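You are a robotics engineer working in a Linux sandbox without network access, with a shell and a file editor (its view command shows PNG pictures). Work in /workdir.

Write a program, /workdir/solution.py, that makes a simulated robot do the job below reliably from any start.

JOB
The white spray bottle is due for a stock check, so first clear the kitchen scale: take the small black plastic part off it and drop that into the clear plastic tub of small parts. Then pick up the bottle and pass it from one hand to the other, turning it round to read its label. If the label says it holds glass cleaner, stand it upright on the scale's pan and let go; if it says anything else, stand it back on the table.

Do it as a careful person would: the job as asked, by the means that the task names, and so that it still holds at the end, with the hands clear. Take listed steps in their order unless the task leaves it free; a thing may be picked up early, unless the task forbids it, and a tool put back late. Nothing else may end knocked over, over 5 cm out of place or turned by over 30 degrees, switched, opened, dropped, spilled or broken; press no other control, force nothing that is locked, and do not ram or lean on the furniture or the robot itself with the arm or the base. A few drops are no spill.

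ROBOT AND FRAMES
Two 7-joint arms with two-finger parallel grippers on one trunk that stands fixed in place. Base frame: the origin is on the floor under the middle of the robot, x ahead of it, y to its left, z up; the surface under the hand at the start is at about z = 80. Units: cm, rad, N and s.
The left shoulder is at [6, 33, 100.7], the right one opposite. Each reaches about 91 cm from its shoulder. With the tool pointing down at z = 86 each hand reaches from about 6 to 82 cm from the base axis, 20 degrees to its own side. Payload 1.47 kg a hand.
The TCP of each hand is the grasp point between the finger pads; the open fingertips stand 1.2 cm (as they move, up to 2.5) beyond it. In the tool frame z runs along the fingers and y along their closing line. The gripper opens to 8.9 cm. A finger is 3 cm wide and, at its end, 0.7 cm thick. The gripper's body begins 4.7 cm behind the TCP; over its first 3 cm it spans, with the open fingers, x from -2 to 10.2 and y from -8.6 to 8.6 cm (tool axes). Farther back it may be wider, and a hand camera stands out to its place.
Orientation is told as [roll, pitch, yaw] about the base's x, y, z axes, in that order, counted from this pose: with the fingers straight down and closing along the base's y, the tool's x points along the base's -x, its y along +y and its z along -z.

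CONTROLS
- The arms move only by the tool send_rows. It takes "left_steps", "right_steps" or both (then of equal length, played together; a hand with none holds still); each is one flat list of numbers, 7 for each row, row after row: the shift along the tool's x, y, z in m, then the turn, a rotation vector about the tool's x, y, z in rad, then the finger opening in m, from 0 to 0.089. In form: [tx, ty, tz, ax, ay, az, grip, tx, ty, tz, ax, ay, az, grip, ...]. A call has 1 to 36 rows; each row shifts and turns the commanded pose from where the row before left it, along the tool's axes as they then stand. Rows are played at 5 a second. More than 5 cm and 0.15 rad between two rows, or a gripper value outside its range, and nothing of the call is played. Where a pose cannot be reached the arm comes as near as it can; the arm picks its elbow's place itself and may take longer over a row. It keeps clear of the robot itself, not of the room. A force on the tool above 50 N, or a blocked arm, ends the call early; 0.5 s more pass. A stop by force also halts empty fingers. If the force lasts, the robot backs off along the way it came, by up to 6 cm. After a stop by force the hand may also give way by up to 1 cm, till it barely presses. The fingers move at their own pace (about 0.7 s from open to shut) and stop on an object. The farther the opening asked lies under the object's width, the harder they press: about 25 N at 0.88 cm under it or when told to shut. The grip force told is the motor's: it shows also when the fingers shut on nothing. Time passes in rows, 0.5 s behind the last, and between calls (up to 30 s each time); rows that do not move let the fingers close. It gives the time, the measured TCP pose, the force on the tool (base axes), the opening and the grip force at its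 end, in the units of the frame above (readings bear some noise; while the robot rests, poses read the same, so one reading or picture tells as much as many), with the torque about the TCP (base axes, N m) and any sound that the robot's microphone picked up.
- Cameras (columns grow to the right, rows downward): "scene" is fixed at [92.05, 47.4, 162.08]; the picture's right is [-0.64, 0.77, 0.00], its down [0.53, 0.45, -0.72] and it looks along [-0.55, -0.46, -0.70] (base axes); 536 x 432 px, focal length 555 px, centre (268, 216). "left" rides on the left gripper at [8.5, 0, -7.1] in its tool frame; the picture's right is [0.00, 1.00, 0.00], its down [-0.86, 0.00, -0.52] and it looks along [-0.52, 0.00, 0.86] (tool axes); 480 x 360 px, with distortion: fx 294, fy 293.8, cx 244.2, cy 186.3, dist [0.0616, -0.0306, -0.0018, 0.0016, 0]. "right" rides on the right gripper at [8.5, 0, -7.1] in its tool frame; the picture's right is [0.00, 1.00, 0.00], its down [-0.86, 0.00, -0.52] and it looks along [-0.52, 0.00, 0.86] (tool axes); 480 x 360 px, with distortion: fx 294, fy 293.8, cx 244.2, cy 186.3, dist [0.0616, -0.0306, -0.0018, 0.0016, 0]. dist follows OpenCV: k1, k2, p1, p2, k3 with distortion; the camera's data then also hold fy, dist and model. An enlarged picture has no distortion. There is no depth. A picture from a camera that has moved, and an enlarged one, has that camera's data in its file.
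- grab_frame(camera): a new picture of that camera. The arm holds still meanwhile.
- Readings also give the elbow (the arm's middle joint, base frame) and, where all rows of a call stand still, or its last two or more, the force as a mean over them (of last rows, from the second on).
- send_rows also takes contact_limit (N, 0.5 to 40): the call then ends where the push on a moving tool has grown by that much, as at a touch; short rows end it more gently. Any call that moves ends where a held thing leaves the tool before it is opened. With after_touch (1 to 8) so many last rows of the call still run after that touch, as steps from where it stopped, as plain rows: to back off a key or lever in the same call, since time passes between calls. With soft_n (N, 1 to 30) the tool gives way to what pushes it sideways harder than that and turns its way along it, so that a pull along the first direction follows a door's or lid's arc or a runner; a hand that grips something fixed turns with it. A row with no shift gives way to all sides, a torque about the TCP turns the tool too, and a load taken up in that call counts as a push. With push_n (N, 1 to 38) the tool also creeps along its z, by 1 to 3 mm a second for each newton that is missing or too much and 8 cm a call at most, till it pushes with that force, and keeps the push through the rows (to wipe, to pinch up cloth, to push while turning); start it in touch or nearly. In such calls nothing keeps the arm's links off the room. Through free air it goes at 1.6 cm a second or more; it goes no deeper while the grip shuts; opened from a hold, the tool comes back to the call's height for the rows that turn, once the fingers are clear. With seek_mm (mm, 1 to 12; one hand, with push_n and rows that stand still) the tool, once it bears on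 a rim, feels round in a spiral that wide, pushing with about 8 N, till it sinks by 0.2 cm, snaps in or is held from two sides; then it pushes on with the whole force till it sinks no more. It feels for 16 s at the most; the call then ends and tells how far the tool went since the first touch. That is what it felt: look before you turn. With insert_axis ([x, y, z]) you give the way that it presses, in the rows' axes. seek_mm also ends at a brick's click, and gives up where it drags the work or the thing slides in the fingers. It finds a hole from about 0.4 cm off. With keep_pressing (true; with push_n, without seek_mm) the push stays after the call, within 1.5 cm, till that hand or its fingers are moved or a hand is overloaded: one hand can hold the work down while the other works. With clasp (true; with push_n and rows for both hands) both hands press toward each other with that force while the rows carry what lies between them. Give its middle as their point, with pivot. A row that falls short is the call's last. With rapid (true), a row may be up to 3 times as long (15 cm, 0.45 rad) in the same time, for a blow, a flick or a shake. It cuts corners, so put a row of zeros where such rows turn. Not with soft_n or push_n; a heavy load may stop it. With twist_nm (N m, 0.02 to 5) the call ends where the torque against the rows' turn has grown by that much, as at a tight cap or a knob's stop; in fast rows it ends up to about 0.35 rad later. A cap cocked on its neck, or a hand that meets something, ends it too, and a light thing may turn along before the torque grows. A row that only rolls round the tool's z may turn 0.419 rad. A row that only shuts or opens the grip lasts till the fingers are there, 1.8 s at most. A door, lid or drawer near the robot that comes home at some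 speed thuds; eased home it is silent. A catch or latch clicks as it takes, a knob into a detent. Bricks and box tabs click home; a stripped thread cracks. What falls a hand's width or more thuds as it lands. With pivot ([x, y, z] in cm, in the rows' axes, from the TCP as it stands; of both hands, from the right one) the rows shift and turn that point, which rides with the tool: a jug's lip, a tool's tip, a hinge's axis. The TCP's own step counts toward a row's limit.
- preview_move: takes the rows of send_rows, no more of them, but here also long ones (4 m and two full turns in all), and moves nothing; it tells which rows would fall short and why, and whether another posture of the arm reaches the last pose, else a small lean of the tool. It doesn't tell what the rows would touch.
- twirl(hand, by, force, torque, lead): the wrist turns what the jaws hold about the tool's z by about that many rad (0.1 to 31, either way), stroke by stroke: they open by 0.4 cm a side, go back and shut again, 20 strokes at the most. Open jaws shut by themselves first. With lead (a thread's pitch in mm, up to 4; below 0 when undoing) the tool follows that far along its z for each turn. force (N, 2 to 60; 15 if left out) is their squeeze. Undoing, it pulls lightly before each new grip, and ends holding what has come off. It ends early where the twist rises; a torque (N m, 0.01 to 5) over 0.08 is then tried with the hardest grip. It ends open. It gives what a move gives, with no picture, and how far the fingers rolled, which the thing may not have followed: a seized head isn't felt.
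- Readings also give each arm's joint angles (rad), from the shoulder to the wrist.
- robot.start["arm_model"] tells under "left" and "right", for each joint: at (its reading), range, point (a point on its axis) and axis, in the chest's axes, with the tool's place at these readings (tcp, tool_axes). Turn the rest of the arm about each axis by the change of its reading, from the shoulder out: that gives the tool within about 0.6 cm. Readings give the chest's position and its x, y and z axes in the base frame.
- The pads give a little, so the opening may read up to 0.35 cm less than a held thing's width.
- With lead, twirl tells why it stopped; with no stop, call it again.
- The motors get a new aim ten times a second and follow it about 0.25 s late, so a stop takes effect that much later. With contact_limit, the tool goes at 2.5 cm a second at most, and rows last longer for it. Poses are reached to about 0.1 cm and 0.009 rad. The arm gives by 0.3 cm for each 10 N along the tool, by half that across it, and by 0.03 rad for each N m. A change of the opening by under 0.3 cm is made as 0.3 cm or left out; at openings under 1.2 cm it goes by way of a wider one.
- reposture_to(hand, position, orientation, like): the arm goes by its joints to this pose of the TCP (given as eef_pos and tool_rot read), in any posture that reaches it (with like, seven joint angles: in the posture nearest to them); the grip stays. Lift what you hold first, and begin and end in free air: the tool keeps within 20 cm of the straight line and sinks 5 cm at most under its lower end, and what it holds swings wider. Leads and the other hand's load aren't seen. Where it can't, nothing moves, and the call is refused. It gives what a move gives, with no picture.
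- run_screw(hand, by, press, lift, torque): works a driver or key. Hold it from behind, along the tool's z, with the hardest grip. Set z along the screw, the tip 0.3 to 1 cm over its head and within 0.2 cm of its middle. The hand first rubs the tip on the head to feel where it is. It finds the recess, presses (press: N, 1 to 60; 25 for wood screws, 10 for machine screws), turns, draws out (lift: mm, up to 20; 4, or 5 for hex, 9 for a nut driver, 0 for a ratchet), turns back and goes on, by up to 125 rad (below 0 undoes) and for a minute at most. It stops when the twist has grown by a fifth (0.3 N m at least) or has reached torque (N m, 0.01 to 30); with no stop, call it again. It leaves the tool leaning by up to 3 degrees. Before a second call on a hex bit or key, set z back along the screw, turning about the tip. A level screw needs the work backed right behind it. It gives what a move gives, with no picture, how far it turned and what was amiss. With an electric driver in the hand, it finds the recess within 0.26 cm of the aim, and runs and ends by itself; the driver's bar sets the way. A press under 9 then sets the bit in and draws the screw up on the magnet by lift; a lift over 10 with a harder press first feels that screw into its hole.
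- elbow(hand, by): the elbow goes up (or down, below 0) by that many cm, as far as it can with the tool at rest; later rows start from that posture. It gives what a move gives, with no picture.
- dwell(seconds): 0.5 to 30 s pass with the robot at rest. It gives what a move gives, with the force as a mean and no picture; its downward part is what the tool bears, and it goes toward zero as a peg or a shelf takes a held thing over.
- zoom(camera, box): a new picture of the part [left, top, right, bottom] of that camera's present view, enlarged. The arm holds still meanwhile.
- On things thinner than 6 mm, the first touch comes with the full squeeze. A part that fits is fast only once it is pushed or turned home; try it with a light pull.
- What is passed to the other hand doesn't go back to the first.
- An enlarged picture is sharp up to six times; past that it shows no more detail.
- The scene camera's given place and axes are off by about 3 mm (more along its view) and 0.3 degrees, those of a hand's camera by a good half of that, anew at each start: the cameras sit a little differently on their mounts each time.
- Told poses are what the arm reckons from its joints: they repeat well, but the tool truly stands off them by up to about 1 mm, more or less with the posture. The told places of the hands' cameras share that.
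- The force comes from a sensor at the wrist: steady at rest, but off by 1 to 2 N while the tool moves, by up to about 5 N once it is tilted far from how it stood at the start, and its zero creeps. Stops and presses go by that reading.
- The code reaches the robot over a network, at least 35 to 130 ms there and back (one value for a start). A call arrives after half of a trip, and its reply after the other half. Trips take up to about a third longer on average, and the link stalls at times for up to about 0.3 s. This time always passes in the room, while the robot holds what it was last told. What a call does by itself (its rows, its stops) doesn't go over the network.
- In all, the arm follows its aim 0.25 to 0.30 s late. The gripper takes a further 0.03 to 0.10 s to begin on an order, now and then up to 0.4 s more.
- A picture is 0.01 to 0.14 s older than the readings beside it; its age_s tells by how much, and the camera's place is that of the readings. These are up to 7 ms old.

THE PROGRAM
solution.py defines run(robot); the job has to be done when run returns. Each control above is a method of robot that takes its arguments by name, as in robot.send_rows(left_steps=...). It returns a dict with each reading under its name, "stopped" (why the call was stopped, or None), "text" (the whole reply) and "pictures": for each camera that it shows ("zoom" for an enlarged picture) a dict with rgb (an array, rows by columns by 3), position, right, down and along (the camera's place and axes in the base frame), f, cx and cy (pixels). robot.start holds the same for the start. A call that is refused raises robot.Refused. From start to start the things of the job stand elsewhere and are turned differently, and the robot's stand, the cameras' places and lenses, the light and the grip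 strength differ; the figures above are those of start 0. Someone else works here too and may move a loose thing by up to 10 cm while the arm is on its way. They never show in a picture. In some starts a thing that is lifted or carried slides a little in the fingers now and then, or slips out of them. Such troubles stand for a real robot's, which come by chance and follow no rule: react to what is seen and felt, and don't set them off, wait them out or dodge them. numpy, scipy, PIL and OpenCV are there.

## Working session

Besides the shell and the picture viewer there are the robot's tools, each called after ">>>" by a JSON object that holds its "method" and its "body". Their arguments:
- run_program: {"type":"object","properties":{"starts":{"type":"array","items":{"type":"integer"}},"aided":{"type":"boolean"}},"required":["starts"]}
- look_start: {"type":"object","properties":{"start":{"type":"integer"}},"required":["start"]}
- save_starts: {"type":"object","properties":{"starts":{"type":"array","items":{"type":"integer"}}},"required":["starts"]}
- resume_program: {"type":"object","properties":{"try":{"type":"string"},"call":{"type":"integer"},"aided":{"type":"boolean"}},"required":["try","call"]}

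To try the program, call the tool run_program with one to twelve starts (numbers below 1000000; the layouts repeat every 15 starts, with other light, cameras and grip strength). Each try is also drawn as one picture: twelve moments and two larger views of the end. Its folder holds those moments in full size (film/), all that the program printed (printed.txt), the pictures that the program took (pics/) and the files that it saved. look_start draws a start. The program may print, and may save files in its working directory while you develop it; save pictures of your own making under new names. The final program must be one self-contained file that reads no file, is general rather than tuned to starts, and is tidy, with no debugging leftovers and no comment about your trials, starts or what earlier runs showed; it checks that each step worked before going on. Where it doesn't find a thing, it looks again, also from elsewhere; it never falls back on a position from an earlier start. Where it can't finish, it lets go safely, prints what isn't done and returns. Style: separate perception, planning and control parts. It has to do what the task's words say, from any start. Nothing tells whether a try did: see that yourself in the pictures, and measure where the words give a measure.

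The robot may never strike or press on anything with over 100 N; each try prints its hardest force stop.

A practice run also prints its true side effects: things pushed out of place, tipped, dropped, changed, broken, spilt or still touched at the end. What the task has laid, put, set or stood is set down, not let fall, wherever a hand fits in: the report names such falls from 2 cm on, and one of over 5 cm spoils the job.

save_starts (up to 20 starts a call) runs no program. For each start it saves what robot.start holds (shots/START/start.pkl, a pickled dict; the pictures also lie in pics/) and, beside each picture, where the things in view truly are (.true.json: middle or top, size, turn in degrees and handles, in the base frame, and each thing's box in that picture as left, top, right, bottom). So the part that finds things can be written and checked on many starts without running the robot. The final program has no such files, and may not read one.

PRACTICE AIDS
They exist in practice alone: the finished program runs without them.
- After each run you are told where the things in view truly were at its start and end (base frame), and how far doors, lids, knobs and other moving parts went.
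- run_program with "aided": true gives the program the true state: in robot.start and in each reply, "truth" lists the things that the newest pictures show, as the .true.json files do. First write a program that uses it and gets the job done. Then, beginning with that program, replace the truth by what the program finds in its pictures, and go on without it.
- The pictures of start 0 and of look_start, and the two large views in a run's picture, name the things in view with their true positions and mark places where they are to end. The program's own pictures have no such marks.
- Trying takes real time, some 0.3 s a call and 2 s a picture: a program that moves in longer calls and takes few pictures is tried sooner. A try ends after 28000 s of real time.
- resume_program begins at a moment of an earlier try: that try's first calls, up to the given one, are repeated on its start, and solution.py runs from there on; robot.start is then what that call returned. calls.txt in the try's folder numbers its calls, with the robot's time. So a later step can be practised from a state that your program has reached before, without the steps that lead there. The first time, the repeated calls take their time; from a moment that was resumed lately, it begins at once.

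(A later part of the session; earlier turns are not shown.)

View /workdir/view/lab.png

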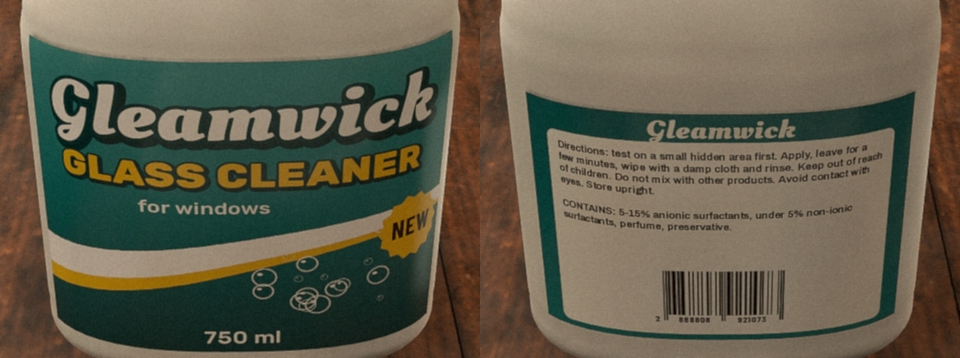

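>>> {"method": "run_program", "body": {"starts": [0,1,3,4,5,6,7,8,9,10], "aided": true}}

```text
start 0: the program ran to its end; ended at 65 s after 44 calls; force stops 0; side effects: spray tipped; picture: runs/010_start0/film.png
truly, at the start (base frame, cm): swivel housing middle [47.7, -18.8, 82.9], turned -74.0 degrees; plastic tub middle [74.2, 2.3, 82.4], turned -137.0 degrees; spray bottle middle [49.8, 29.1, 93.5], turned 121.0 degrees; kitchen scale pan top [49.8, -15.0, 81.8], turned -90.0 degrees; spray bottle trigger middle [51.7, 25.9, 102.5], turned to -0.0 degrees (shut 0.0, open 20.0); kitchen scale tare button middle [39.4, -20.5, 81.9], slid to -0.0 (shut 0.0, open 0.2); kitchen scale middle [48.0, -15.0, 80.9], turned -90.0 degrees; rechargeable battery middle [60.8, 22.6, 82.8], turned -15.0 degrees; rechargeable battery middle [61.0, 24.8, 82.8], turned -38.0 degrees; lamp driver board middle [62.5, -11.0, 80.9], turned -71.0 degrees; rechargeable battery middle [61.1, 26.9, 82.8], turned -61.0 degrees
truly, at the end (base frame, cm): swivel housing middle [75.6, 3.0, 81.5], turned -64.0 degrees; plastic tub middle [74.3, 2.4, 82.4], turned -137.0 degrees; spray bottle middle [43.8, -0.3, 83.2], turned -177.0 degrees; kitchen scale pan top [49.8, -15.0, 81.8], turned -90.0 degrees; kitchen scale tare button middle [39.4, -20.5, 81.9], slid to -0.0 (shut 0.0, open 0.2); spray bottle trigger middle [48.0, -9.1, 83.4], turned to -0.0 degrees (shut 0.0, open 20.0); kitchen scale middle [48.0, -15.0, 80.9], turned -90.0 degrees; radio board middle [63.5, -21.5, 80.9], turned -114.0 degrees; lamp driver board middle [62.5, -11.0, 80.9], turned -71.0 degrees; terminal block middle [62.5, -34.0, 81.3], turned -97.0 degrees; sooted glass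 fuse middle [69.6, -15.8, 80.3], turned -55.0 degrees; stripped cable end middle [73.1, -30.7, 82.0], turned -70.0 degrees; cable lug block middle [74.0, -33.0, 81.2], turned -70.0 degrees; cleaning brush middle [61.5, -48.0, 81.7], turned -78.0 degrees; hinge cap middle [74.8, -0.1, 80.9], turned -145.0 degrees; indicator lens middle [72.9, 3.0, 80.6], turned -140.0 degrees
truly, parts that move: spray bottle trigger turns from 0 (shut) to 20 (open) degrees: -0 at the start, -0 to -0 on the way, -0 at the end; kitchen scale tare button slides from 0 (shut) to 2 (open) mm: -0 at the start, -0 to -0 on the way, -0 at the end; slotted terminal screw turns from 0 (shut) to 340 (open) degrees: 0 at the start, 0 to 0 on the way, 0 at the end; cross-head terminal screw turns from 0 (shut) to 340 (open) degrees: 0 at the start, 0 to 0 on the way, 0 at the end; bit case lid turns from 0 (shut) to 150 (open) degrees: -0 at the start, -0 to -0 on the way, -0 at the end
The black part is in the tub.
Trying again: it slipped out of the left hand.
Stopping: the left hand has no clear way to the bottle's head. Not done: pass the bottle over and read its label; stand the bottle down.

start 1: the program ran to its end; ended at 90 s after 65 calls; force stops 0; side effects: none; picture: runs/010_start1/film.png
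truly, at the start (base frame, cm): swivel housing middle [53.0, -5.0, 82.9], turned 84.0 degrees; plastic tub middle [74.2, 7.3, 82.4], turned -137.0 degrees; spray bottle middle [41.6, 10.3, 93.5], turned -57.0 degrees; kitchen scale pan top [49.8, -10.0, 81.8], turned -90.0 degrees; spray bottle trigger middle [39.6, 13.4, 102.5], turned to -0.0 degrees (shut 0.0, open 20.0); kitchen scale tare button middle [39.4, -15.5, 81.9], slid to -0.0 (shut 0.0, open 0.2); kitchen scale middle [48.0, -10.0, 80.9], turned -90.0 degrees; rechargeable battery middle [60.8, 27.6, 82.8], turned -15.0 degrees; rechargeable battery middle [61.0, 29.8, 82.8], turned -38.0 degrees; rechargeable battery middle [61.1, 31.9, 82.8], turned -61.0 degrees; slotted terminal screw middle [62.7, -27.4, 82.8], turned to 0.0 degrees (shut 0.0, open 340.0)
truly, at the end (base frame, cm): swivel housing middle [75.8, 8.6, 81.5], turned 67.0 degrees; plastic tub middle [74.2, 7.3, 82.4], turned -137.0 degrees; spray bottle middle [50.5, -9.8, 95.3], turned -91.0 degrees; kitchen scale pan top [49.8, -10.0, 81.8], turned -90.0 degrees; terminal block middle [62.5, -29.0, 81.3], turned -97.0 degrees; spray bottle trigger middle [50.5, -6.1, 104.3], turned to -0.0 degrees (shut 0.0, open 20.0); kitchen scale tare button middle [39.4, -15.5, 81.9], slid to -0.0 (shut 0.0, open 0.2); cleaning brush middle [61.5, -43.0, 81.7], turned -78.0 degrees; radio board middle [63.5, -16.5, 80.9], turned -114.0 degrees; kitchen scale middle [48.0, -10.0, 80.9], turned -90.0 degrees; lid middle [71.0, -40.0, 84.7], turned -120.0 degrees; stripped cable end middle [73.1, -25.7, 82.0], turned -70.0 degrees; flux jar middle [71.0, -40.0, 82.5], turned -120.0 degrees; cable lug block middle [74.0, -28.0, 81.2], turned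 -70.0 degrees; lamp driver board middle [62.5, -6.0, 80.9], turned -71.0 degrees; sooted glass fuse middle [69.6, -10.8, 80.3], turned -55.0 degrees
truly, parts that move: spray bottle trigger turns from 0 (shut) to 20 (open) degrees: -0 at the start, -0 to -0 on the way, -0 at the end; kitchen scale tare button slides from 0 (shut) to 2 (open) mm: -0 at the start, -0 to -0 on the way, -0 at the end; slotted terminal screw turns from 0 (shut) to 340 (open) degrees: 0 at the start, 0 to 0 on the way, 0 at the end; cross-head terminal screw turns from 0 (shut) to 340 (open) degrees: 0 at the start, 0 to 0 on the way, 0 at the end; pouch zip slides from 0 (shut) to 110 (open) mm: 0 at the start, 0 to 0 on the way, 0 at the end; bit case lid turns from 0 (shut) to 150 (open) degrees: -0 at the start, -0 to -0 on the way, -0 at the end
The black part is in the tub.
The bottle is passed over. Its label reads: GLASS CLEANER
The bottle stands on the scale.

start 3: the program ran to its end; ended at 101 s after 68 calls; force stops 0; side effects: none; picture: runs/010_start3/film.png
truly, at the start (base frame, cm): swivel housing middle [39.7, -13.6, 82.9], turned -111.0 degrees; plastic tub middle [69.2, 7.3, 82.4], turned -137.0 degrees; spray bottle middle [43.8, 9.1, 93.5], turned 67.0 degrees; kitchen scale pan top [44.8, -10.0, 81.8], turned -90.0 degrees; spray bottle trigger middle [42.4, 5.7, 102.5], turned to -0.0 degrees (shut 0.0, open 20.0); kitchen scale tare button middle [34.4, -15.5, 81.9], slid to -0.0 (shut 0.0, open 0.2); kitchen scale middle [43.0, -10.0, 80.9], turned -90.0 degrees; slotted terminal screw middle [57.7, -27.4, 82.8], turned to 0.0 degrees (shut 0.0, open 340.0); cross-head terminal screw middle [57.3, -30.6, 82.8], turned to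 0.0 degrees (shut 0.0, open 340.0); radio board middle [58.5, -16.5, 80.9], turned -114.0 degrees; terminal block middle [57.5, -29.0, 81.3], turned -97.0 degrees; lamp driver board middle [57.5, -6.0, 80.9], turned -71.0 degrees; cleaning brush middle [56.5, -43.0, 81.7], turned -78.0 degrees; stripped cable end middle [68.1, -25.7, 82.0], turned -70.0 degrees; sooted glass fuse middle [64.6, -10.8, 80.3], turned -55.0 degrees; lid middle [66.0, -40.0, 84.7], turned -120.0 degrees
truly, at the end (base frame, cm): swivel housing middle [70.6, 8.0, 81.5], turned -98.0 degrees; plastic tub middle [69.5, 7.4, 82.4], turned -139.0 degrees; spray bottle middle [45.7, -9.1, 95.3], turned -91.0 degrees; kitchen scale pan top [44.8, -10.0, 81.8], turned -90.0 degrees; terminal block middle [57.5, -29.0, 81.3], turned -97.0 degrees; kitchen scale tare button middle [34.4, -15.5, 81.9], slid to -0.0 (shut 0.0, open 0.2); spray bottle trigger middle [45.7, -5.4, 104.3], turned to -0.0 degrees (shut 0.0, open 20.0); radio board middle [58.5, -16.5, 80.9], turned -114.0 degrees; kitchen scale middle [43.0, -10.0, 80.9], turned -90.0 degrees; cleaning brush middle [56.5, -43.0, 81.7], turned -78.0 degrees; lid middle [66.0, -40.0, 84.7], turned -120.0 degrees; stripped cable end middle [68.1, -25.7, 82.0], turned -70.0 degrees; flux jar middle [66.0, -40.0, 82.5], turned -120.0 degrees; cable lug block middle [69.0, -28.0, 81.2], turned -70.0 degrees; lamp driver board middle [57.5, -6.0, 80.9], turned -71.0 degrees; sooted glass fuse middle [64.6, -10.8, 80.3], turned -55.0 degrees
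truly, parts that move: spray bottle trigger turns from 0 (shut) to 20 (open) degrees: -0 at the start, -0 to -0 on the way, -0 at the end; kitchen scale tare button slides from 0 (shut) to 2 (open) mm: -0 at the start, -0 to -0 on the way, -0 at the end; slotted terminal screw turns from 0 (shut) to 340 (open) degrees: 0 at the start, 0 to 0 on the way, 0 at the end; cross-head terminal screw turns from 0 (shut) to 340 (open) degrees: 0 at the start, 0 to 0 on the way, 0 at the end; pouch zip slides from 0 (shut) to 110 (open) mm: 0 at the start, 0 to 0 on the way, 0 at the end; bit case lid turns from 0 (shut) to 150 (open) degrees: -0 at the start, -0 to -0 on the way, -0 at the end
The black part is in the tub.
The bottle is passed over. Its label reads: GLASS CLEANER
The bottle stands on the scale.

start 4: the program ran to its end; ended at 117 s after 81 calls; force stops 0; side effects: screw tipped; picture: runs/010_start4/film.png
truly, at the start (base frame, cm): swivel housing middle [52.8, -20.2, 82.9], turned 141.0 degrees; plastic tub middle [74.2, 2.3, 82.4], turned -137.0 degrees; spray bottle middle [47.6, 6.8, 93.5], turned -112.0 degrees; kitchen scale pan top [49.8, -15.0, 81.8], turned -90.0 degrees; spray bottle trigger middle [48.9, 10.2, 102.5], turned to -0.0 degrees (shut 0.0, open 20.0); kitchen scale tare button middle [39.4, -20.5, 81.9], slid to -0.0 (shut 0.0, open 0.2); kitchen scale middle [48.0, -15.0, 80.9], turned -90.0 degrees; slotted terminal screw middle [62.7, -32.4, 82.8], turned to 0.0 degrees (shut 0.0, open 340.0); cross-head terminal screw middle [62.3, -35.6, 82.8], turned to 0.0 degrees (shut 0.0, open 340.0); rechargeable battery middle [60.8, 22.6, 82.8], turned -15.0 degrees; terminal block middle [62.5, -34.0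, 81.3], turned -97.0 degrees; radio board middle [63.5, -21.5, 80.9], turned -114.0 degrees; rechargeable battery middle [61.0, 24.8, 82.8], turned -38.0 degrees; rechargeable battery middle [61.1, 26.9, 82.8], turned -61.0 degrees; repair form pad middle [62.9, 12.6, 80.3], turned -97.0 degrees; lamp driver board middle [62.5, -11.0, 80.9], turned -71.0 degrees
truly, at the end (base frame, cm): swivel housing middle [75.4, 3.0, 81.5], turned 149.0 degrees; plastic tub middle [74.3, 2.3, 82.4], turned -137.0 degrees; spray bottle middle [49.7, -14.8, 95.3], turned -94.0 degrees; kitchen scale pan top [49.8, -15.0, 81.8], turned -90.0 degrees; terminal block middle [62.5, -34.0, 81.3], turned -97.0 degrees; spray bottle trigger middle [50.0, -11.2, 104.3], turned to -0.0 degrees (shut 0.0, open 20.0); kitchen scale tare button middle [39.4, -20.5, 81.9], slid to -0.0 (shut 0.0, open 0.2); cleaning brush middle [61.5, -48.0, 81.7], turned -78.0 degrees; kitchen scale middle [48.0, -15.0, 80.9], turned -90.0 degrees; radio board middle [63.5, -21.5, 80.9], turned -114.0 degrees; lid middle [71.0, -45.0, 84.7], turned -120.0 degrees; flux jar middle [71.0, -45.0, 82.5], turned -120.0 degrees; cable lug block middle [74.0, -33.0, 81.2], turned -70.0 degrees; lamp driver board middle [62.5, -11.0, 80.9], turned -71.0 degrees; sooted glass fuse middle [69.6, -15.8, 80.3], turned -55.0 degrees; test lead middle [81.3, -51.5, 80.5]
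truly, parts that move: spray bottle trigger turns from 0 (shut) to 20 (open) degrees: -0 at the start, -0 to -0 on the way, -0 at the end; kitchen scale tare button slides from 0 (shut) to 2 (open) mm: -0 at the start, -0 to -0 on the way, -0 at the end; slotted terminal screw turns from 0 (shut) to 340 (open) degrees: 0 at the start, 0 to 0 on the way, 0 at the end; cross-head terminal screw turns from 0 (shut) to 340 (open) degrees: 0 at the start, 0 to 0 on the way, 0 at the end; bit case lid turns from 0 (shut) to 150 (open) degrees: -0 at the start, -0 to -0 on the way, -0 at the end; tool pouch lid turns from 0 (shut) to 160 (open) degrees: -0 at the start, -0 to -0 on the way, -0 at the end
The black part is in the tub.
Trying again: the bottle is not where it was.
The bottle is passed over. Its label reads: GLASS CLEANER
The bottle stands on the scale.

start 5: the program ran to its end; ended at 95 s after 66 calls; force stops 0; side effects: none; picture: runs/010_start5/film.png
truly, at the start (base frame, cm): swivel housing middle [52.4, -14.2, 82.9], turned -62.0 degrees; plastic tub middle [79.2, 2.3, 82.4], turned -137.0 degrees; spray bottle middle [45.8, 19.4, 93.5], turned -91.0 degrees; kitchen scale pan top [54.8, -15.0, 81.8], turned -90.0 degrees; spray bottle trigger middle [45.9, 23.1, 102.5], turned to -0.0 degrees (shut 0.0, open 20.0); kitchen scale tare button middle [44.4, -20.5, 81.9], slid to -0.0 (shut 0.0, open 0.2); kitchen scale middle [53.0, -15.0, 80.9], turned -90.0 degrees; lamp driver board middle [67.5, -11.0, 80.9], turned -71.0 degrees; radio board middle [68.5, -21.5, 80.9], turned -114.0 degrees
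truly, at the end (base frame, cm): swivel housing middle [80.8, 3.0, 81.5], turned -66.0 degrees; plastic tub middle [79.3, 2.3, 82.4], turned -137.0 degrees; spray bottle middle [54.6, -14.5, 95.3], turned -89.0 degrees; kitchen scale pan top [54.8, -15.0, 81.8], turned -90.0 degrees; terminal block middle [67.5, -34.0, 81.3], turned -97.0 degrees; kitchen scale tare button middle [44.4, -20.5, 81.9], slid to -0.0 (shut 0.0, open 0.2); spray bottle trigger middle [54.5, -10.8, 104.3], turned to -0.0 degrees (shut 0.0, open 20.0); kitchen scale middle [53.0, -15.0, 80.9], turned -90.0 degrees; cleaning brush middle [66.5, -48.0, 81.7], turned -78.0 degrees; radio board middle [68.5, -21.5, 80.9], turned -114.0 degrees; lid middle [76.0, -45.0, 84.7], turned -120.0 degrees; stripped cable end middle [78.1, -30.7, 82.0], turned -70.0 degrees; flux jar middle [76.0, -45.0, 82.5], turned -120.0 degrees; cable lug block middle [79.0, -33.0, 81.2], turned -70.0 degrees; lamp driver board middle [67.5, -11.0, 80.9], turned -71.0 degrees; sooted glass fuse middle [74.6, -15.8, 80.3], turned -55.0 degrees
truly, parts that move: spray bottle trigger turns from 0 (shut) to 20 (open) degrees: -0 at the start, -0 to -0 on the way, -0 at the end; kitchen scale tare button slides from 0 (shut) to 2 (open) mm: -0 at the start, -0 to -0 on the way, -0 at the end; slotted terminal screw turns from 0 (shut) to 340 (open) degrees: 0 at the start, 0 to 0 on the way, 0 at the end; cross-head terminal screw turns from 0 (shut) to 340 (open) degrees: 0 at the start, 0 to 0 on the way, 0 at the end; pouch zip slides from 0 (shut) to 110 (open) mm: 0 at the start, 0 to 0 on the way, 0 at the end; bit case lid turns from 0 (shut) to 150 (open) degrees: -0 at the start, -0 to -0 on the way, -0 at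 the end; bit case latch turns from 0 (shut) to 75 (open) degrees: 0 at the start, 0 to 0 on the way, 0 at the end
The black part is in the tub.
The bottle is passed over. Its label reads: GLASS CLEANER
The bottle stands on the scale.

start 6: the program ran to its end; ended at 100 s after 68 calls; force stops 0; side effects: none; picture: runs/010_start6/film.png
truly, at the start (base frame, cm): swivel housing middle [43.5, -22.0, 82.9], turned -80.0 degrees; plastic tub middle [74.2, 2.3, 82.4], turned -137.0 degrees; spray bottle middle [42.7, 32.8, 93.5], turned 83.0 degrees; kitchen scale pan top [49.8, -15.0, 81.8], turned -90.0 degrees; spray bottle trigger middle [42.2, 29.2, 102.5], turned to -0.0 degrees (shut 0.0, open 20.0); slotted terminal screw middle [62.7, -32.4, 82.8], turned to 0.0 degrees (shut 0.0, open 340.0); cross-head terminal screw middle [62.3, -35.6, 82.8], turned to 0.0 degrees (shut 0.0, open 340.0); terminal block middle [62.5, -34.0, 81.3], turned -97.0 degrees; lid middle [71.0, -45.0, 84.7], turned -120.0 degrees; cleaning brush middle [61.5, -48.0, 81.7], turned -78.0 degrees; radio board middle [63.5, -21.5, 80.9], turned -114.0 degrees; stripped cable end middle [73.1, -30.7, 82.0], turned -70.0 degrees; flux jar middle [71.0, -45.0, 82.5], turned -120.0 degrees; kitchen scale tare button middle [39.4, -20.5, 81.9], slid to -0.0 (shut 0.0, open 0.2); kitchen scale middle [48.0, -15.0, 80.9], turned -90.0 degrees; cable lug block middle [74.0, -33.0, 81.2], turned -70.0 degrees
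truly, at the end (base frame, cm): swivel housing middle [75.3, 2.9, 81.8], turned -108.0 degrees; plastic tub middle [74.3, 2.4, 82.4], turned -137.0 degrees; spray bottle middle [49.3, -14.6, 95.3], turned -92.0 degrees; terminal block middle [62.5, -34.0, 81.3], turned -97.0 degrees; kitchen scale tare button middle [39.4, -20.5, 81.9], slid to -0.0 (shut 0.0, open 0.2); spray bottle trigger middle [49.4, -10.9, 104.3], turned to -0.0 degrees (shut 0.0, open 20.0); kitchen scale middle [48.0, -15.0, 80.9], turned -90.0 degrees; cleaning brush middle [61.5, -48.0, 81.7], turned -78.0 degrees; radio board middle [63.5, -21.5, 80.9], turned -114.0 degrees; lid middle [71.0, -45.0, 84.7], turned -120.0 degrees; stripped cable end middle [73.1, -30.7, 82.0], turned -70.0 degrees; flux jar middle [71.0, -45.0, 82.5], turned -120.0 degrees; cable lug block middle [74.0, -33.0, 81.2], turned -70.0 degrees; lamp driver board middle [62.5, -11.0, 80.9], turned -71.0 degrees; sooted glass fuse middle [69.6, -15.8, 80.3], turned -55.0 degrees; test lead middle [81.3, -51.5, 80.5]
truly, parts that move: spray bottle trigger turns from 0 (shut) to 20 (open) degrees: -0 at the start, -0 to -0 on the way, -0 at the end; slotted terminal screw turns from 0 (shut) to 340 (open) degrees: 0 at the start, 0 to 0 on the way, 0 at the end; cross-head terminal screw turns from 0 (shut) to 340 (open) degrees: 0 at the start, 0 to 0 on the way, 0 at the end; kitchen scale tare button slides from 0 (shut) to 2 (open) mm: -0 at the start, -0 to -0 on the way, -0 at the end; pouch zip slides from 0 (shut) to 110 (open) mm: 0 at the start, 0 to 0 on the way, 0 at the end; bit case lid turns from 0 (shut) to 150 (open) degrees: -0 at the start, -0 to -0 on the way, -0 at the end
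The black part is in the tub.
The bottle is passed over. Its label reads: GLASS CLEANER
The bottle stands on the scale.

start 7: the program ran to its end; ended at 69 s after 49 calls; force stops 0; side effects: parts tub was pushed out of place; parts tub is still touched; coil spring does not stay where it was left; parts tub does not stay where it was left; hinge cap does not stay where it was left; picture: runs/010_start7/film.png
truly, at the start (base frame, cm): swivel housing middle [40.0, -14.1, 82.9], turned 13.0 degrees; plastic tub middle [69.2, 2.3, 82.4], turned -137.0 degrees; spray bottle middle [34.9, 11.8, 93.5], turned -84.0 degrees; kitchen scale pan top [44.8, -15.0, 81.8], turned -90.0 degrees; spray bottle trigger middle [34.5, 15.5, 102.5], turned to -0.0 degrees (shut 0.0, open 20.0); kitchen scale tare button middle [34.4, -20.5, 81.9], slid to -0.0 (shut 0.0, open 0.2); rechargeable battery middle [55.8, 22.6, 82.8], turned -15.0 degrees; kitchen scale middle [43.0, -15.0, 80.9], turned -90.0 degrees; rechargeable battery middle [56.0, 24.8, 82.8], turned -38.0 degrees; repair form pad middle [57.9, 12.6, 80.3], turned -97.0 degrees; rechargeable battery middle [56.1, 26.9, 82.8], turned -61.0 degrees; rechargeable battery middle [56.3, 29.1, 82.8], turned -84.0 degrees; battery rack middle [56.2, 28.0, 80.8], turned -94.0 degrees; rechargeable battery middle [56.4, 31.2, 82.8], turned -107.0 degrees; rechargeable battery middle [56.6, 33.4, 82.8], turned -130.0 degrees; lamp driver board middle [57.5, -11.0, 80.9], turned -71.0 degrees
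truly, at the end (base frame, cm): swivel housing middle [71.0, 3.5, 91.6], turned 19.0 degrees; plastic tub middle [69.6, 2.7, 92.4], turned -135.0 degrees; spray bottle middle [34.9, 11.8, 93.5], turned -84.0 degrees; kitchen scale pan top [44.8, -15.0, 81.8], turned -90.0 degrees; coil spring middle [69.9, 1.7, 90.7], turned -180.0 degrees; indicator lens middle [68.1, 3.3, 90.6], turned -138.0 degrees; hinge cap middle [69.5, 0.2, 90.8], turned -144.0 degrees; small screw middle [67.3, 2.3, 90.5], turned 156.0 degrees; small screw middle [68.0, 0.6, 90.5], turned -174.0 degrees; small screw middle [67.3, 1.3, 90.5], turned 142.0 degrees; wire offcut middle [78.2, 0.3, 80.0], turned -90.0 degrees; precision screwdriver middle [79.4, -4.1, 80.5], turned -134.0 degrees; wire offcut middle [81.1, -1.2, 80.1], turned -90.0 degrees; bit case lid middle [83.2, 12.2, 82.1], turned to -0.0 degrees (shut 0.0, open 150.0); sticky note middle [83.3, 13.0, 82.4], turned -134.0 degrees; wire offcut middle [85.0, -0.4, 80.0], turned -90.0 degrees
truly, parts that move: spray bottle trigger turns from 0 (shut) to 20 (open) degrees: -0 at the start, -0 to -0 on the way, -0 at the end; kitchen scale tare button slides from 0 (shut) to 2 (open) mm: -0 at the start, -0 to -0 on the way, -0 at the end; slotted terminal screw turns from 0 (shut) to 340 (open) degrees: 0 at the start, 0 to 0 on the way, 0 at the end; cross-head terminal screw turns from 0 (shut) to 340 (open) degrees: 0 at the start, 0 to 0 on the way, 0 at the end; pouch zip slides from 0 (shut) to 110 (open) mm: 0 at the start, 0 to 0 on the way, 0 at the end; bit case lid turns from 0 (shut) to 150 (open) degrees: -0 at the start, -0 to -0 on the way, -0 at the end
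The tub is not under the fingers; looking again.
The tub is not under the fingers; looking again.
The tub is not under the fingers; looking again.
The tub is not under the fingers; looking again.
The tub is not under the fingers; looking again.
Stopping: the tub does not stay in place. Not done: put the black part into the tub; pass the bottle over and read its label; stand the bottle down.

start 8: the program ran to its end; ended at 133 s after 95 calls; force stops 0; side effects: none; picture: runs/010_start8/film.png
truly, at the start (base frame, cm): swivel housing middle [52.5, -16.0, 82.9], turned -179.0 degrees; plastic tub middle [79.2, 2.3, 82.4], turned -137.0 degrees; spray bottle middle [51.0, 29.2, 93.5], turned -128.0 degrees; kitchen scale pan top [54.8, -15.0, 81.8], turned -90.0 degrees; spray bottle trigger middle [53.2, 32.1, 102.5], turned to -0.0 degrees (shut 0.0, open 20.0); kitchen scale tare button middle [44.4, -20.5, 81.9], slid to -0.0 (shut 0.0, open 0.2); kitchen scale middle [53.0, -15.0, 80.9], turned -90.0 degrees; rechargeable battery middle [65.8, 22.6, 82.8], turned -15.0 degrees; rechargeable battery middle [66.0, 24.8, 82.8], turned -38.0 degrees; rechargeable battery middle [66.1, 26.9, 82.8], turned -61.0 degrees; repair form pad middle [67.9, 12.6, 80.3], turned -97.0 degrees; lamp driver board middle [67.5, -11.0, 80.9], turned -71.0 degrees; rechargeable battery middle [66.3, 29.1, 82.8], turned -84.0 degrees
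truly, at the end (base frame, cm): swivel housing middle [80.5, 3.2, 81.5], turned -163.0 degrees; plastic tub middle [79.2, 2.4, 82.4], turned -137.0 degrees; spray bottle middle [51.0, 29.2, 93.5], turned -128.0 degrees; kitchen scale pan top [54.8, -15.0, 81.8], turned -90.0 degrees; spray bottle trigger middle [53.2, 32.1, 102.5], turned to -0.0 degrees (shut 0.0, open 20.0); kitchen scale tare button middle [44.4, -20.5, 81.9], slid to -0.0 (shut 0.0, open 0.2); kitchen scale middle [53.0, -15.0, 80.9], turned -90.0 degrees; terminal block middle [67.5, -34.0, 81.3], turned -97.0 degrees; radio board middle [68.5, -21.5, 80.9], turned -114.0 degrees; lamp driver board middle [67.5, -11.0, 80.9], turned -71.0 degrees; cleaning brush middle [66.5, -48.0, 81.7], turned -78.0 degrees; stripped cable end middle [78.1, -30.7, 82.0], turned -70.0 degrees; sooted glass fuse middle [74.6, -15.8, 80.3], turned -55.0 degrees; lid middle [76.0, -45.0, 84.7], turned -120.0 degrees; cable lug block middle [79.0, -33.0, 81.2], turned -70.0 degrees; rechargeable battery middle [66.1, 26.9, 82.8], turned -61.0 degrees
truly, parts that move: spray bottle trigger turns from 0 (shut) to 20 (open) degrees: -0 at the start, -0 to -0 on the way, -0 at the end; kitchen scale tare button slides from 0 (shut) to 2 (open) mm: -0 at the start, -0 to -0 on the way, -0 at the end; slotted terminal screw turns from 0 (shut) to 340 (open) degrees: 0 at the start, 0 to 0 on the way, 0 at the end; cross-head terminal screw turns from 0 (shut) to 340 (open) degrees: 0 at the start, 0 to 0 on the way, 0 at the end; bit case lid turns from 0 (shut) to 150 (open) degrees: -0 at the start, -0 to -0 on the way, -0 at the end; pouch zip slides from 0 (shut) to 110 (open) mm: 0 at the start, 0 to 0 on the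 way, 0 at the end
The black part is in the tub.
Trying again: the bottle is not where it was.
Trying again: the bottle is not where it was.
Trying again: the bottle is not where it was.
Trying again: the bottle is not where it was.
Trying again: the bottle is not where it was.
Stopping: it went wrong 5 times. Not done: pass the bottle over and read its label; stand the bottle down.

start 9: the program ran to its end; ended at 130 s after 94 calls; force stops 0; side effects: none; picture: runs/010_start9/film.png
truly, at the start (base frame, cm): swivel housing middle [54.7, -24.4, 82.9], turned -87.0 degrees; plastic tub middle [74.2, -2.7, 82.4], turned -137.0 degrees; spray bottle middle [37.0, 12.1, 93.5], turned -48.0 degrees; kitchen scale pan top [49.8, -20.0, 81.8], turned -90.0 degrees; spray bottle trigger middle [34.6, 14.8, 102.5], turned to -0.0 degrees (shut 0.0, open 20.0); kitchen scale tare button middle [39.4, -25.5, 81.9], slid to -0.0 (shut 0.0, open 0.2); rechargeable battery middle [60.8, 17.6, 82.8], turned -15.0 degrees; rechargeable battery middle [61.0, 19.8, 82.8], turned -38.0 degrees; rechargeable battery middle [61.1, 21.9, 82.8], turned -61.0 degrees; repair form pad middle [62.9, 7.6, 80.3], turned -97.0 degrees; rechargeable battery middle [61.3, 24.1, 82.8], turned -84.0 degrees; kitchen scale middle [48.0, -20.0, 80.9], turned -90.0 degrees; battery rack middle [61.2, 23.0, 80.8], turned -94.0 degrees; rechargeable battery middle [61.4, 26.2, 82.8], turned -107.0 degrees; rechargeable battery middle [61.6, 28.3, 82.8], turned -130.0 degrees
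truly, at the end (base frame, cm): swivel housing middle [74.8, -2.0, 81.8], turned -66.0 degrees; plastic tub middle [74.2, -2.7, 82.4], turned -137.0 degrees; spray bottle middle [37.0, 12.1, 93.5], turned -48.0 degrees; kitchen scale pan top [49.8, -20.0, 81.8], turned -90.0 degrees; spray bottle trigger middle [34.6, 14.8, 102.5], turned to -0.0 degrees (shut 0.0, open 20.0); kitchen scale tare button middle [39.4, -25.5, 81.9], slid to -0.0 (shut 0.0, open 0.2); kitchen scale middle [48.0, -20.0, 80.9], turned -90.0 degrees; terminal block middle [62.5, -39.0, 81.3], turned -97.0 degrees; radio board middle [63.5, -26.5, 80.9], turned -114.0 degrees; lamp driver board middle [62.5, -16.0, 80.9], turned -71.0 degrees; cleaning brush middle [61.5, -53.0, 81.7], turned -78.0 degrees; stripped cable end middle [73.1, -35.7, 82.0], turned -70.0 degrees; sooted glass fuse middle [69.6, -20.8, 80.3], turned -55.0 degrees; lid middle [71.0, -50.0, 84.7], turned -120.0 degrees; cable lug block middle [74.0, -38.0, 81.2], turned -70.0 degrees; flux jar middle [71.0, -50.0, 82.5], turned -120.0 degrees
truly, parts that move: spray bottle trigger turns from 0 (shut) to 20 (open) degrees: -0 at the start, -0 to -0 on the way, -0 at the end; kitchen scale tare button slides from 0 (shut) to 2 (open) mm: -0 at the start, -0 to -0 on the way, -0 at the end; slotted terminal screw turns from 0 (shut) to 340 (open) degrees: 0 at the start, 0 to 0 on the way, 0 at the end; cross-head terminal screw turns from 0 (shut) to 340 (open) degrees: 0 at the start, 0 to 0 on the way, 0 at the end; pouch zip slides from 0 (shut) to 110 (open) mm: 0 at the start, 0 to 0 on the way, 0 at the end; bit case lid turns from 0 (shut) to 150 (open) degrees: -0 at the start, -0 to -0 on the way, -0 at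 the end
The black part is in the tub.
Trying again: the bottle is not where it was.
Trying again: the bottle is not where it was.
Trying again: the bottle is not where it was.
Trying again: the bottle is not where it was.
Trying again: the bottle is not where it was.
Stopping: it went wrong 5 times. Not done: pass the bottle over and read its label; stand the bottle down.

start 10: the program ran to its end; ended at 104 s after 66 calls; force stops 0; side effects: none; picture: runs/010_start10/film.png
truly, at the start (base frame, cm): swivel housing middle [44.2, -19.4, 82.9], turned -62.0 degrees; plastic tub middle [74.2, -2.7, 82.4], turned -137.0 degrees; spray bottle middle [47.0, 11.2, 93.5], turned 92.0 degrees; kitchen scale pan top [49.8, -20.0, 81.8], turned -90.0 degrees; spray bottle trigger middle [47.1, 7.5, 102.5], turned to -0.0 degrees (shut 0.0, open 20.0); kitchen scale tare button middle [39.4, -25.5, 81.9], slid to -0.0 (shut 0.0, open 0.2); kitchen scale middle [48.0, -20.0, 80.9], turned -90.0 degrees; rechargeable battery middle [60.8, 17.6, 82.8], turned -15.0 degrees; rechargeable battery middle [61.0, 19.8, 82.8], turned -38.0 degrees; rechargeable battery middle [61.1, 21.9, 82.8], turned -61.0 degrees; rechargeable battery middle [61.3, 24.1, 82.8], turned -84.0 degrees
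truly, at the end (base frame, cm): swivel housing middle [74.9, -1.9, 81.8], turned -54.0 degrees; plastic tub middle [74.3, -2.8, 82.4], turned -137.0 degrees; spray bottle middle [49.7, -19.7, 95.3], turned -89.0 degrees; terminal block middle [62.5, -39.0, 81.3], turned -97.0 degrees; kitchen scale tare button middle [39.4, -25.5, 81.9], slid to -0.0 (shut 0.0, open 0.2); spray bottle trigger middle [49.6, -16.0, 104.3], turned to -0.0 degrees (shut 0.0, open 20.0); cleaning brush middle [61.5, -53.0, 81.7], turned -78.0 degrees; kitchen scale middle [48.0, -20.0, 80.9], turned -90.0 degrees; radio board middle [63.5, -26.5, 80.9], turned -114.0 degrees; lid middle [71.0, -50.0, 84.7], turned -120.0 degrees; stripped cable end middle [73.1, -35.7, 82.0], turned -70.0 degrees; flux jar middle [71.0, -50.0, 82.5], turned -120.0 degrees; cable lug block middle [74.0, -38.0, 81.2], turned -70.0 degrees; lamp driver board middle [62.5, -16.0, 80.9], turned -71.0 degrees; sooted glass fuse middle [69.6, -20.8, 80.3], turned -55.0 degrees; test lead middle [81.3, -56.5, 80.5]
truly, parts that move: spray bottle trigger turns from 0 (shut) to 20 (open) degrees: -0 at the start, -0 to -0 on the way, -0 at the end; kitchen scale tare button slides from 0 (shut) to 2 (open) mm: -0 at the start, -0 to -0 on the way, -0 at the end; slotted terminal screw turns from 0 (shut) to 340 (open) degrees: 0 at the start, 0 to 0 on the way, 0 at the end; cross-head terminal screw turns from 0 (shut) to 340 (open) degrees: 0 at the start, 0 to 0 on the way, 0 at the end; bit case lid turns from 0 (shut) to 150 (open) degrees: -0 at the start, -0 to -0 on the way, -0 at the end; pouch zip slides from 0 (shut) to 110 (open) mm: 0 at the start, 0 to 0 on the way, 0 at the end
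The black part is in the tub.
The bottle is passed over. Its label reads: GLASS CLEANER
The bottle stands on the scale.
```

```bash
cd /workdir && sed -n '/part is in the tub/,$p' runs/010_start0/log.txt | cut -c1-330 | sed 's/swivel.*spray/spray/'; echo; sed -n '17,40p' runs/010_start7/log.txt | cut -c1-260 | sed 's/spray.*//'
```

```text
PRINT The black part is in the tub.
24 send r t 35.5 [44.87, -18.09, 99.21] q [ 1.6 -0.7 -1.7  2.4  1.   1.1 -2.3] F [-1.5, 0.1, 0.7] w 3.48 
25 send r t 36.9 [44.88, -18.14, 99.15] q [ 1.6 -0.7 -1.7  2.4  1.   1.1 -2.3] F [-1.0, -0.4, 0.8] w 8.83 
26 grab_frame scene view 11 spray  [49.8, 29.1, 93.5] 121.0 0
27 grab_frame left view 12 spray  [49.8, 29.1, 93.5] 121.0 0
   find_standing_bottle [49.56 29.26 80.  ] yaw -59.5 tilt 0.0 (0.7s)
28 send l t 41.8 [49.65, 29.23, 114.8] q [ 0.4 -0.1 -0.3  1.6 -0.   1.6 -0.9] F [0.8, -0.8, -0.1] w 8.87 
29 grab_frame left view 13 spray  [49.8, 29.1, 93.5] 121.0 0
   fit_bottle [49.56 29.38 80.  ] yaw -58.2 tilt 0.0 s=11.4 True (0.0s)
30 send l t 43.2 [49.51, 29.42, 109.93] q [ 0.4 -0.2 -0.3  1.8 -0.   1.5 -0.9] F [0.3, -0.1, 0.2] w 8.87 
31 send l t 45.9 [49.56, 29.32, 104.88] q [ 0.4 -0.2 -0.3  2.  -0.   1.3 -0.9] F [0.1, -0.2, 0.2] w 8.87 
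32 grab_frame left view 14 spray  [49.8, 29.1, 93.5] 121.0 0
   fit_bottle [49.5  29.38 80.  ] yaw -58.2 tilt 0.0 s=11.8 True (0.0s)
33 send l t 47.6 [49.62, 29.33, 105.12] q [ 0.4 -0.2 -0.3  2.  -0.   1.3 -0.9] F [0.2, 0.4, 3.5] w 2.39 
34 send l t 49.4 [49.63, 29.31, 108.33] q [ 0.4 -0.1 -0.3  1.8 -0.   1.4 -0.9] F [0.1, 0.0, -7.8] w 2.39 
35 send l t 50.4 [49.6, 29.31, 108.69] q [ 0.4 -0.2 -0.3  1.9 -0.   1.4 -0.9] F [0.4, -0.2, -7.9] w 2.39 
36 send l t 53.3 [44.78, 8.69, 108.97] q [ 0.5 -0.1  0.   1.8  0.   1.4  0.6] F [0.6, -0.3, 1.3] w 0.0 
PRINT Trying again: it slipped out of the left hand.
37 send r t 53.7 [44.88, -18.14, 99.15] q [ 1.6 -0.7 -1.7  2.4  1.   1.1 -2.3] F [-0.7, 0.0, 0.6] w 8.83 stopped in row 1 (left hand): the held thing left the tool; the commanded pose is now the measured one
38 send r t 55.5 [44.86, -28.21, 99.2] q [ 1.4 -0.7 -1.8  2.3  0.8  1.4 -2.2] F [-1.0, 0.0, 0.4] w 8.83 
39 send l t 57.2 [44.79, 8.87, 108.68] q [ 0.5 -0.1  0.   1.8  0.   1.4  0.5] F [0.2, -0.2, -0.1] w 8.87 
40 send l t 59.0 [44.7, 8.85, 118.72] q [ 0.5  0.   0.1  1.4 -0.   1.7  0.6] F [0.7, -0.2, 0.0] w 8.87 
41 send r t 64.2 [44.82, -18.23, 99.02] q [ 1.7 -0.5 -1.9  2.4  1.1  1.3 -2.4] F [-1.1, 0.3, 0.1] w 8.83 
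42 send r t 65.2 [44.8, -18.22, 99.01] q [ 1.7 -0.5 -1.9  2.4  1.1  1.3 -2.4] F [-0.9, 0.0, 0.4] w 8.83 
43 grab_frame scene view 15 spray  [43.8, -0.3, 83.2] -177.0 88
44 grab_frame left view 16 spray  [43.8, -0.3, 83.2] -177.0 88
   find_standing_bottle [58.02  1.09 80.  ] yaw 97.7 tilt 0.0 (0.4s)
PRINT Stopping: the left hand has no clear way to the bottle's head. Not done: pass the bottle over and read its label; stand the bottle down.

11 send r t 17.6 [39.86, -13.98, 84.49] q [ 0.5 -0.1 -0.   2.5  0.   0.7  0. ] F [-0.1, 0.0, 0.1] w 5.49 
12 grab_frame right view 5 swivel [40.0, -14.1, 82.9] 13.0 0 
   find_scale None (0.2s)
   find_part_on_scale [ 40.   -13.9   82.45] (0.0s)
13 send r t 19.4 [39.86, -13.98, 84.52] q [ 0.5 -0.1 -0.   2.5  0.   0.7  0. ] F [0.0, -0.1, 0.1] w 2.4 
14 send r t 20.6 [39.87, -14.01, 88.93] q [ 0.5 -0.2 -0.   2.5 -0.   0.8  0. ] F [0.0, -0.2, -0.4] w 2.4 
15 grab_frame scene view 6 swivel [39.9, -14.0, 87.4] 14.0 1 
16 grab_frame left view 7 swivel [39.9, -14.0, 87.4] 14.0 1 
   find_standing_bottle [35.   11.44 80.  ] yaw 94.3 tilt 0.0 (0.7s)
17 send r t 25.0 [62.57, -1.4, 89.89] q [ 0.6  0.5 -0.1  1.6  0.   0.8 -0. ] F [-0.2, 0.1, -0.1] w 2.4 
18 grab_frame right view 8 swivel [62.9, -1.3, 88.4] 14.0 12 
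   find_tub [69.25  2.5  84.7 ] (0.1s)
   release_pose [70.    2.94 84.51] az 0.51 lean 0.20 (0.0s)
19 send r t 26.8 [70.03, 2.9, 88.92] q [ 0.5  0.9 -0.   1.   0.   1.1 -0. ] F [-0.2, 0.0, 0.0] w 2.4 
20 send r t 29.3 [69.96, 2.93, 84.48] q [ 0.5  0.9 -0.   1.1  0.   1.  -0. ] F [-0.2, 0.1, -0.1] w 2.4 
21 grab_frame right view 9 swivel [70.3, 3.1, 82.9] 14.0 12 
   tub_is_at False (0.0s)
PRINT The tub is not under the fingers; looking again.
22 send r t 30.8 [70.0, 3.01, 88.93] q [ 0.5  0.9 -0.   1.   0.   1.1 -0. ] F [-0.5, 0.0, -0.6] w 2.4 
23 send r t 32.8 [62.23, -1.46, 89.82] q [ 0.5  0.5 -0.   1.6  0.   0.8 -0. ] F [0.2, 0.0, -0.3] w 2.4 
24 grab_frame right view 10 swivel [62.6, -1.3, 88.3] 14.0 12 
   find_tub [69.25  2.5  84.7 ] (0.1s)
   release_pose [70.    2.94 84.51] az 0.51 lean 0.20 (0.0s)
25 send r t 34.8 [70.05, 2.88, 88.93] q [ 0.5  0.9 -0.   1.   0.   1.  -0. ] F [-0.2, 0.0, -0.1] w 2.4 
```

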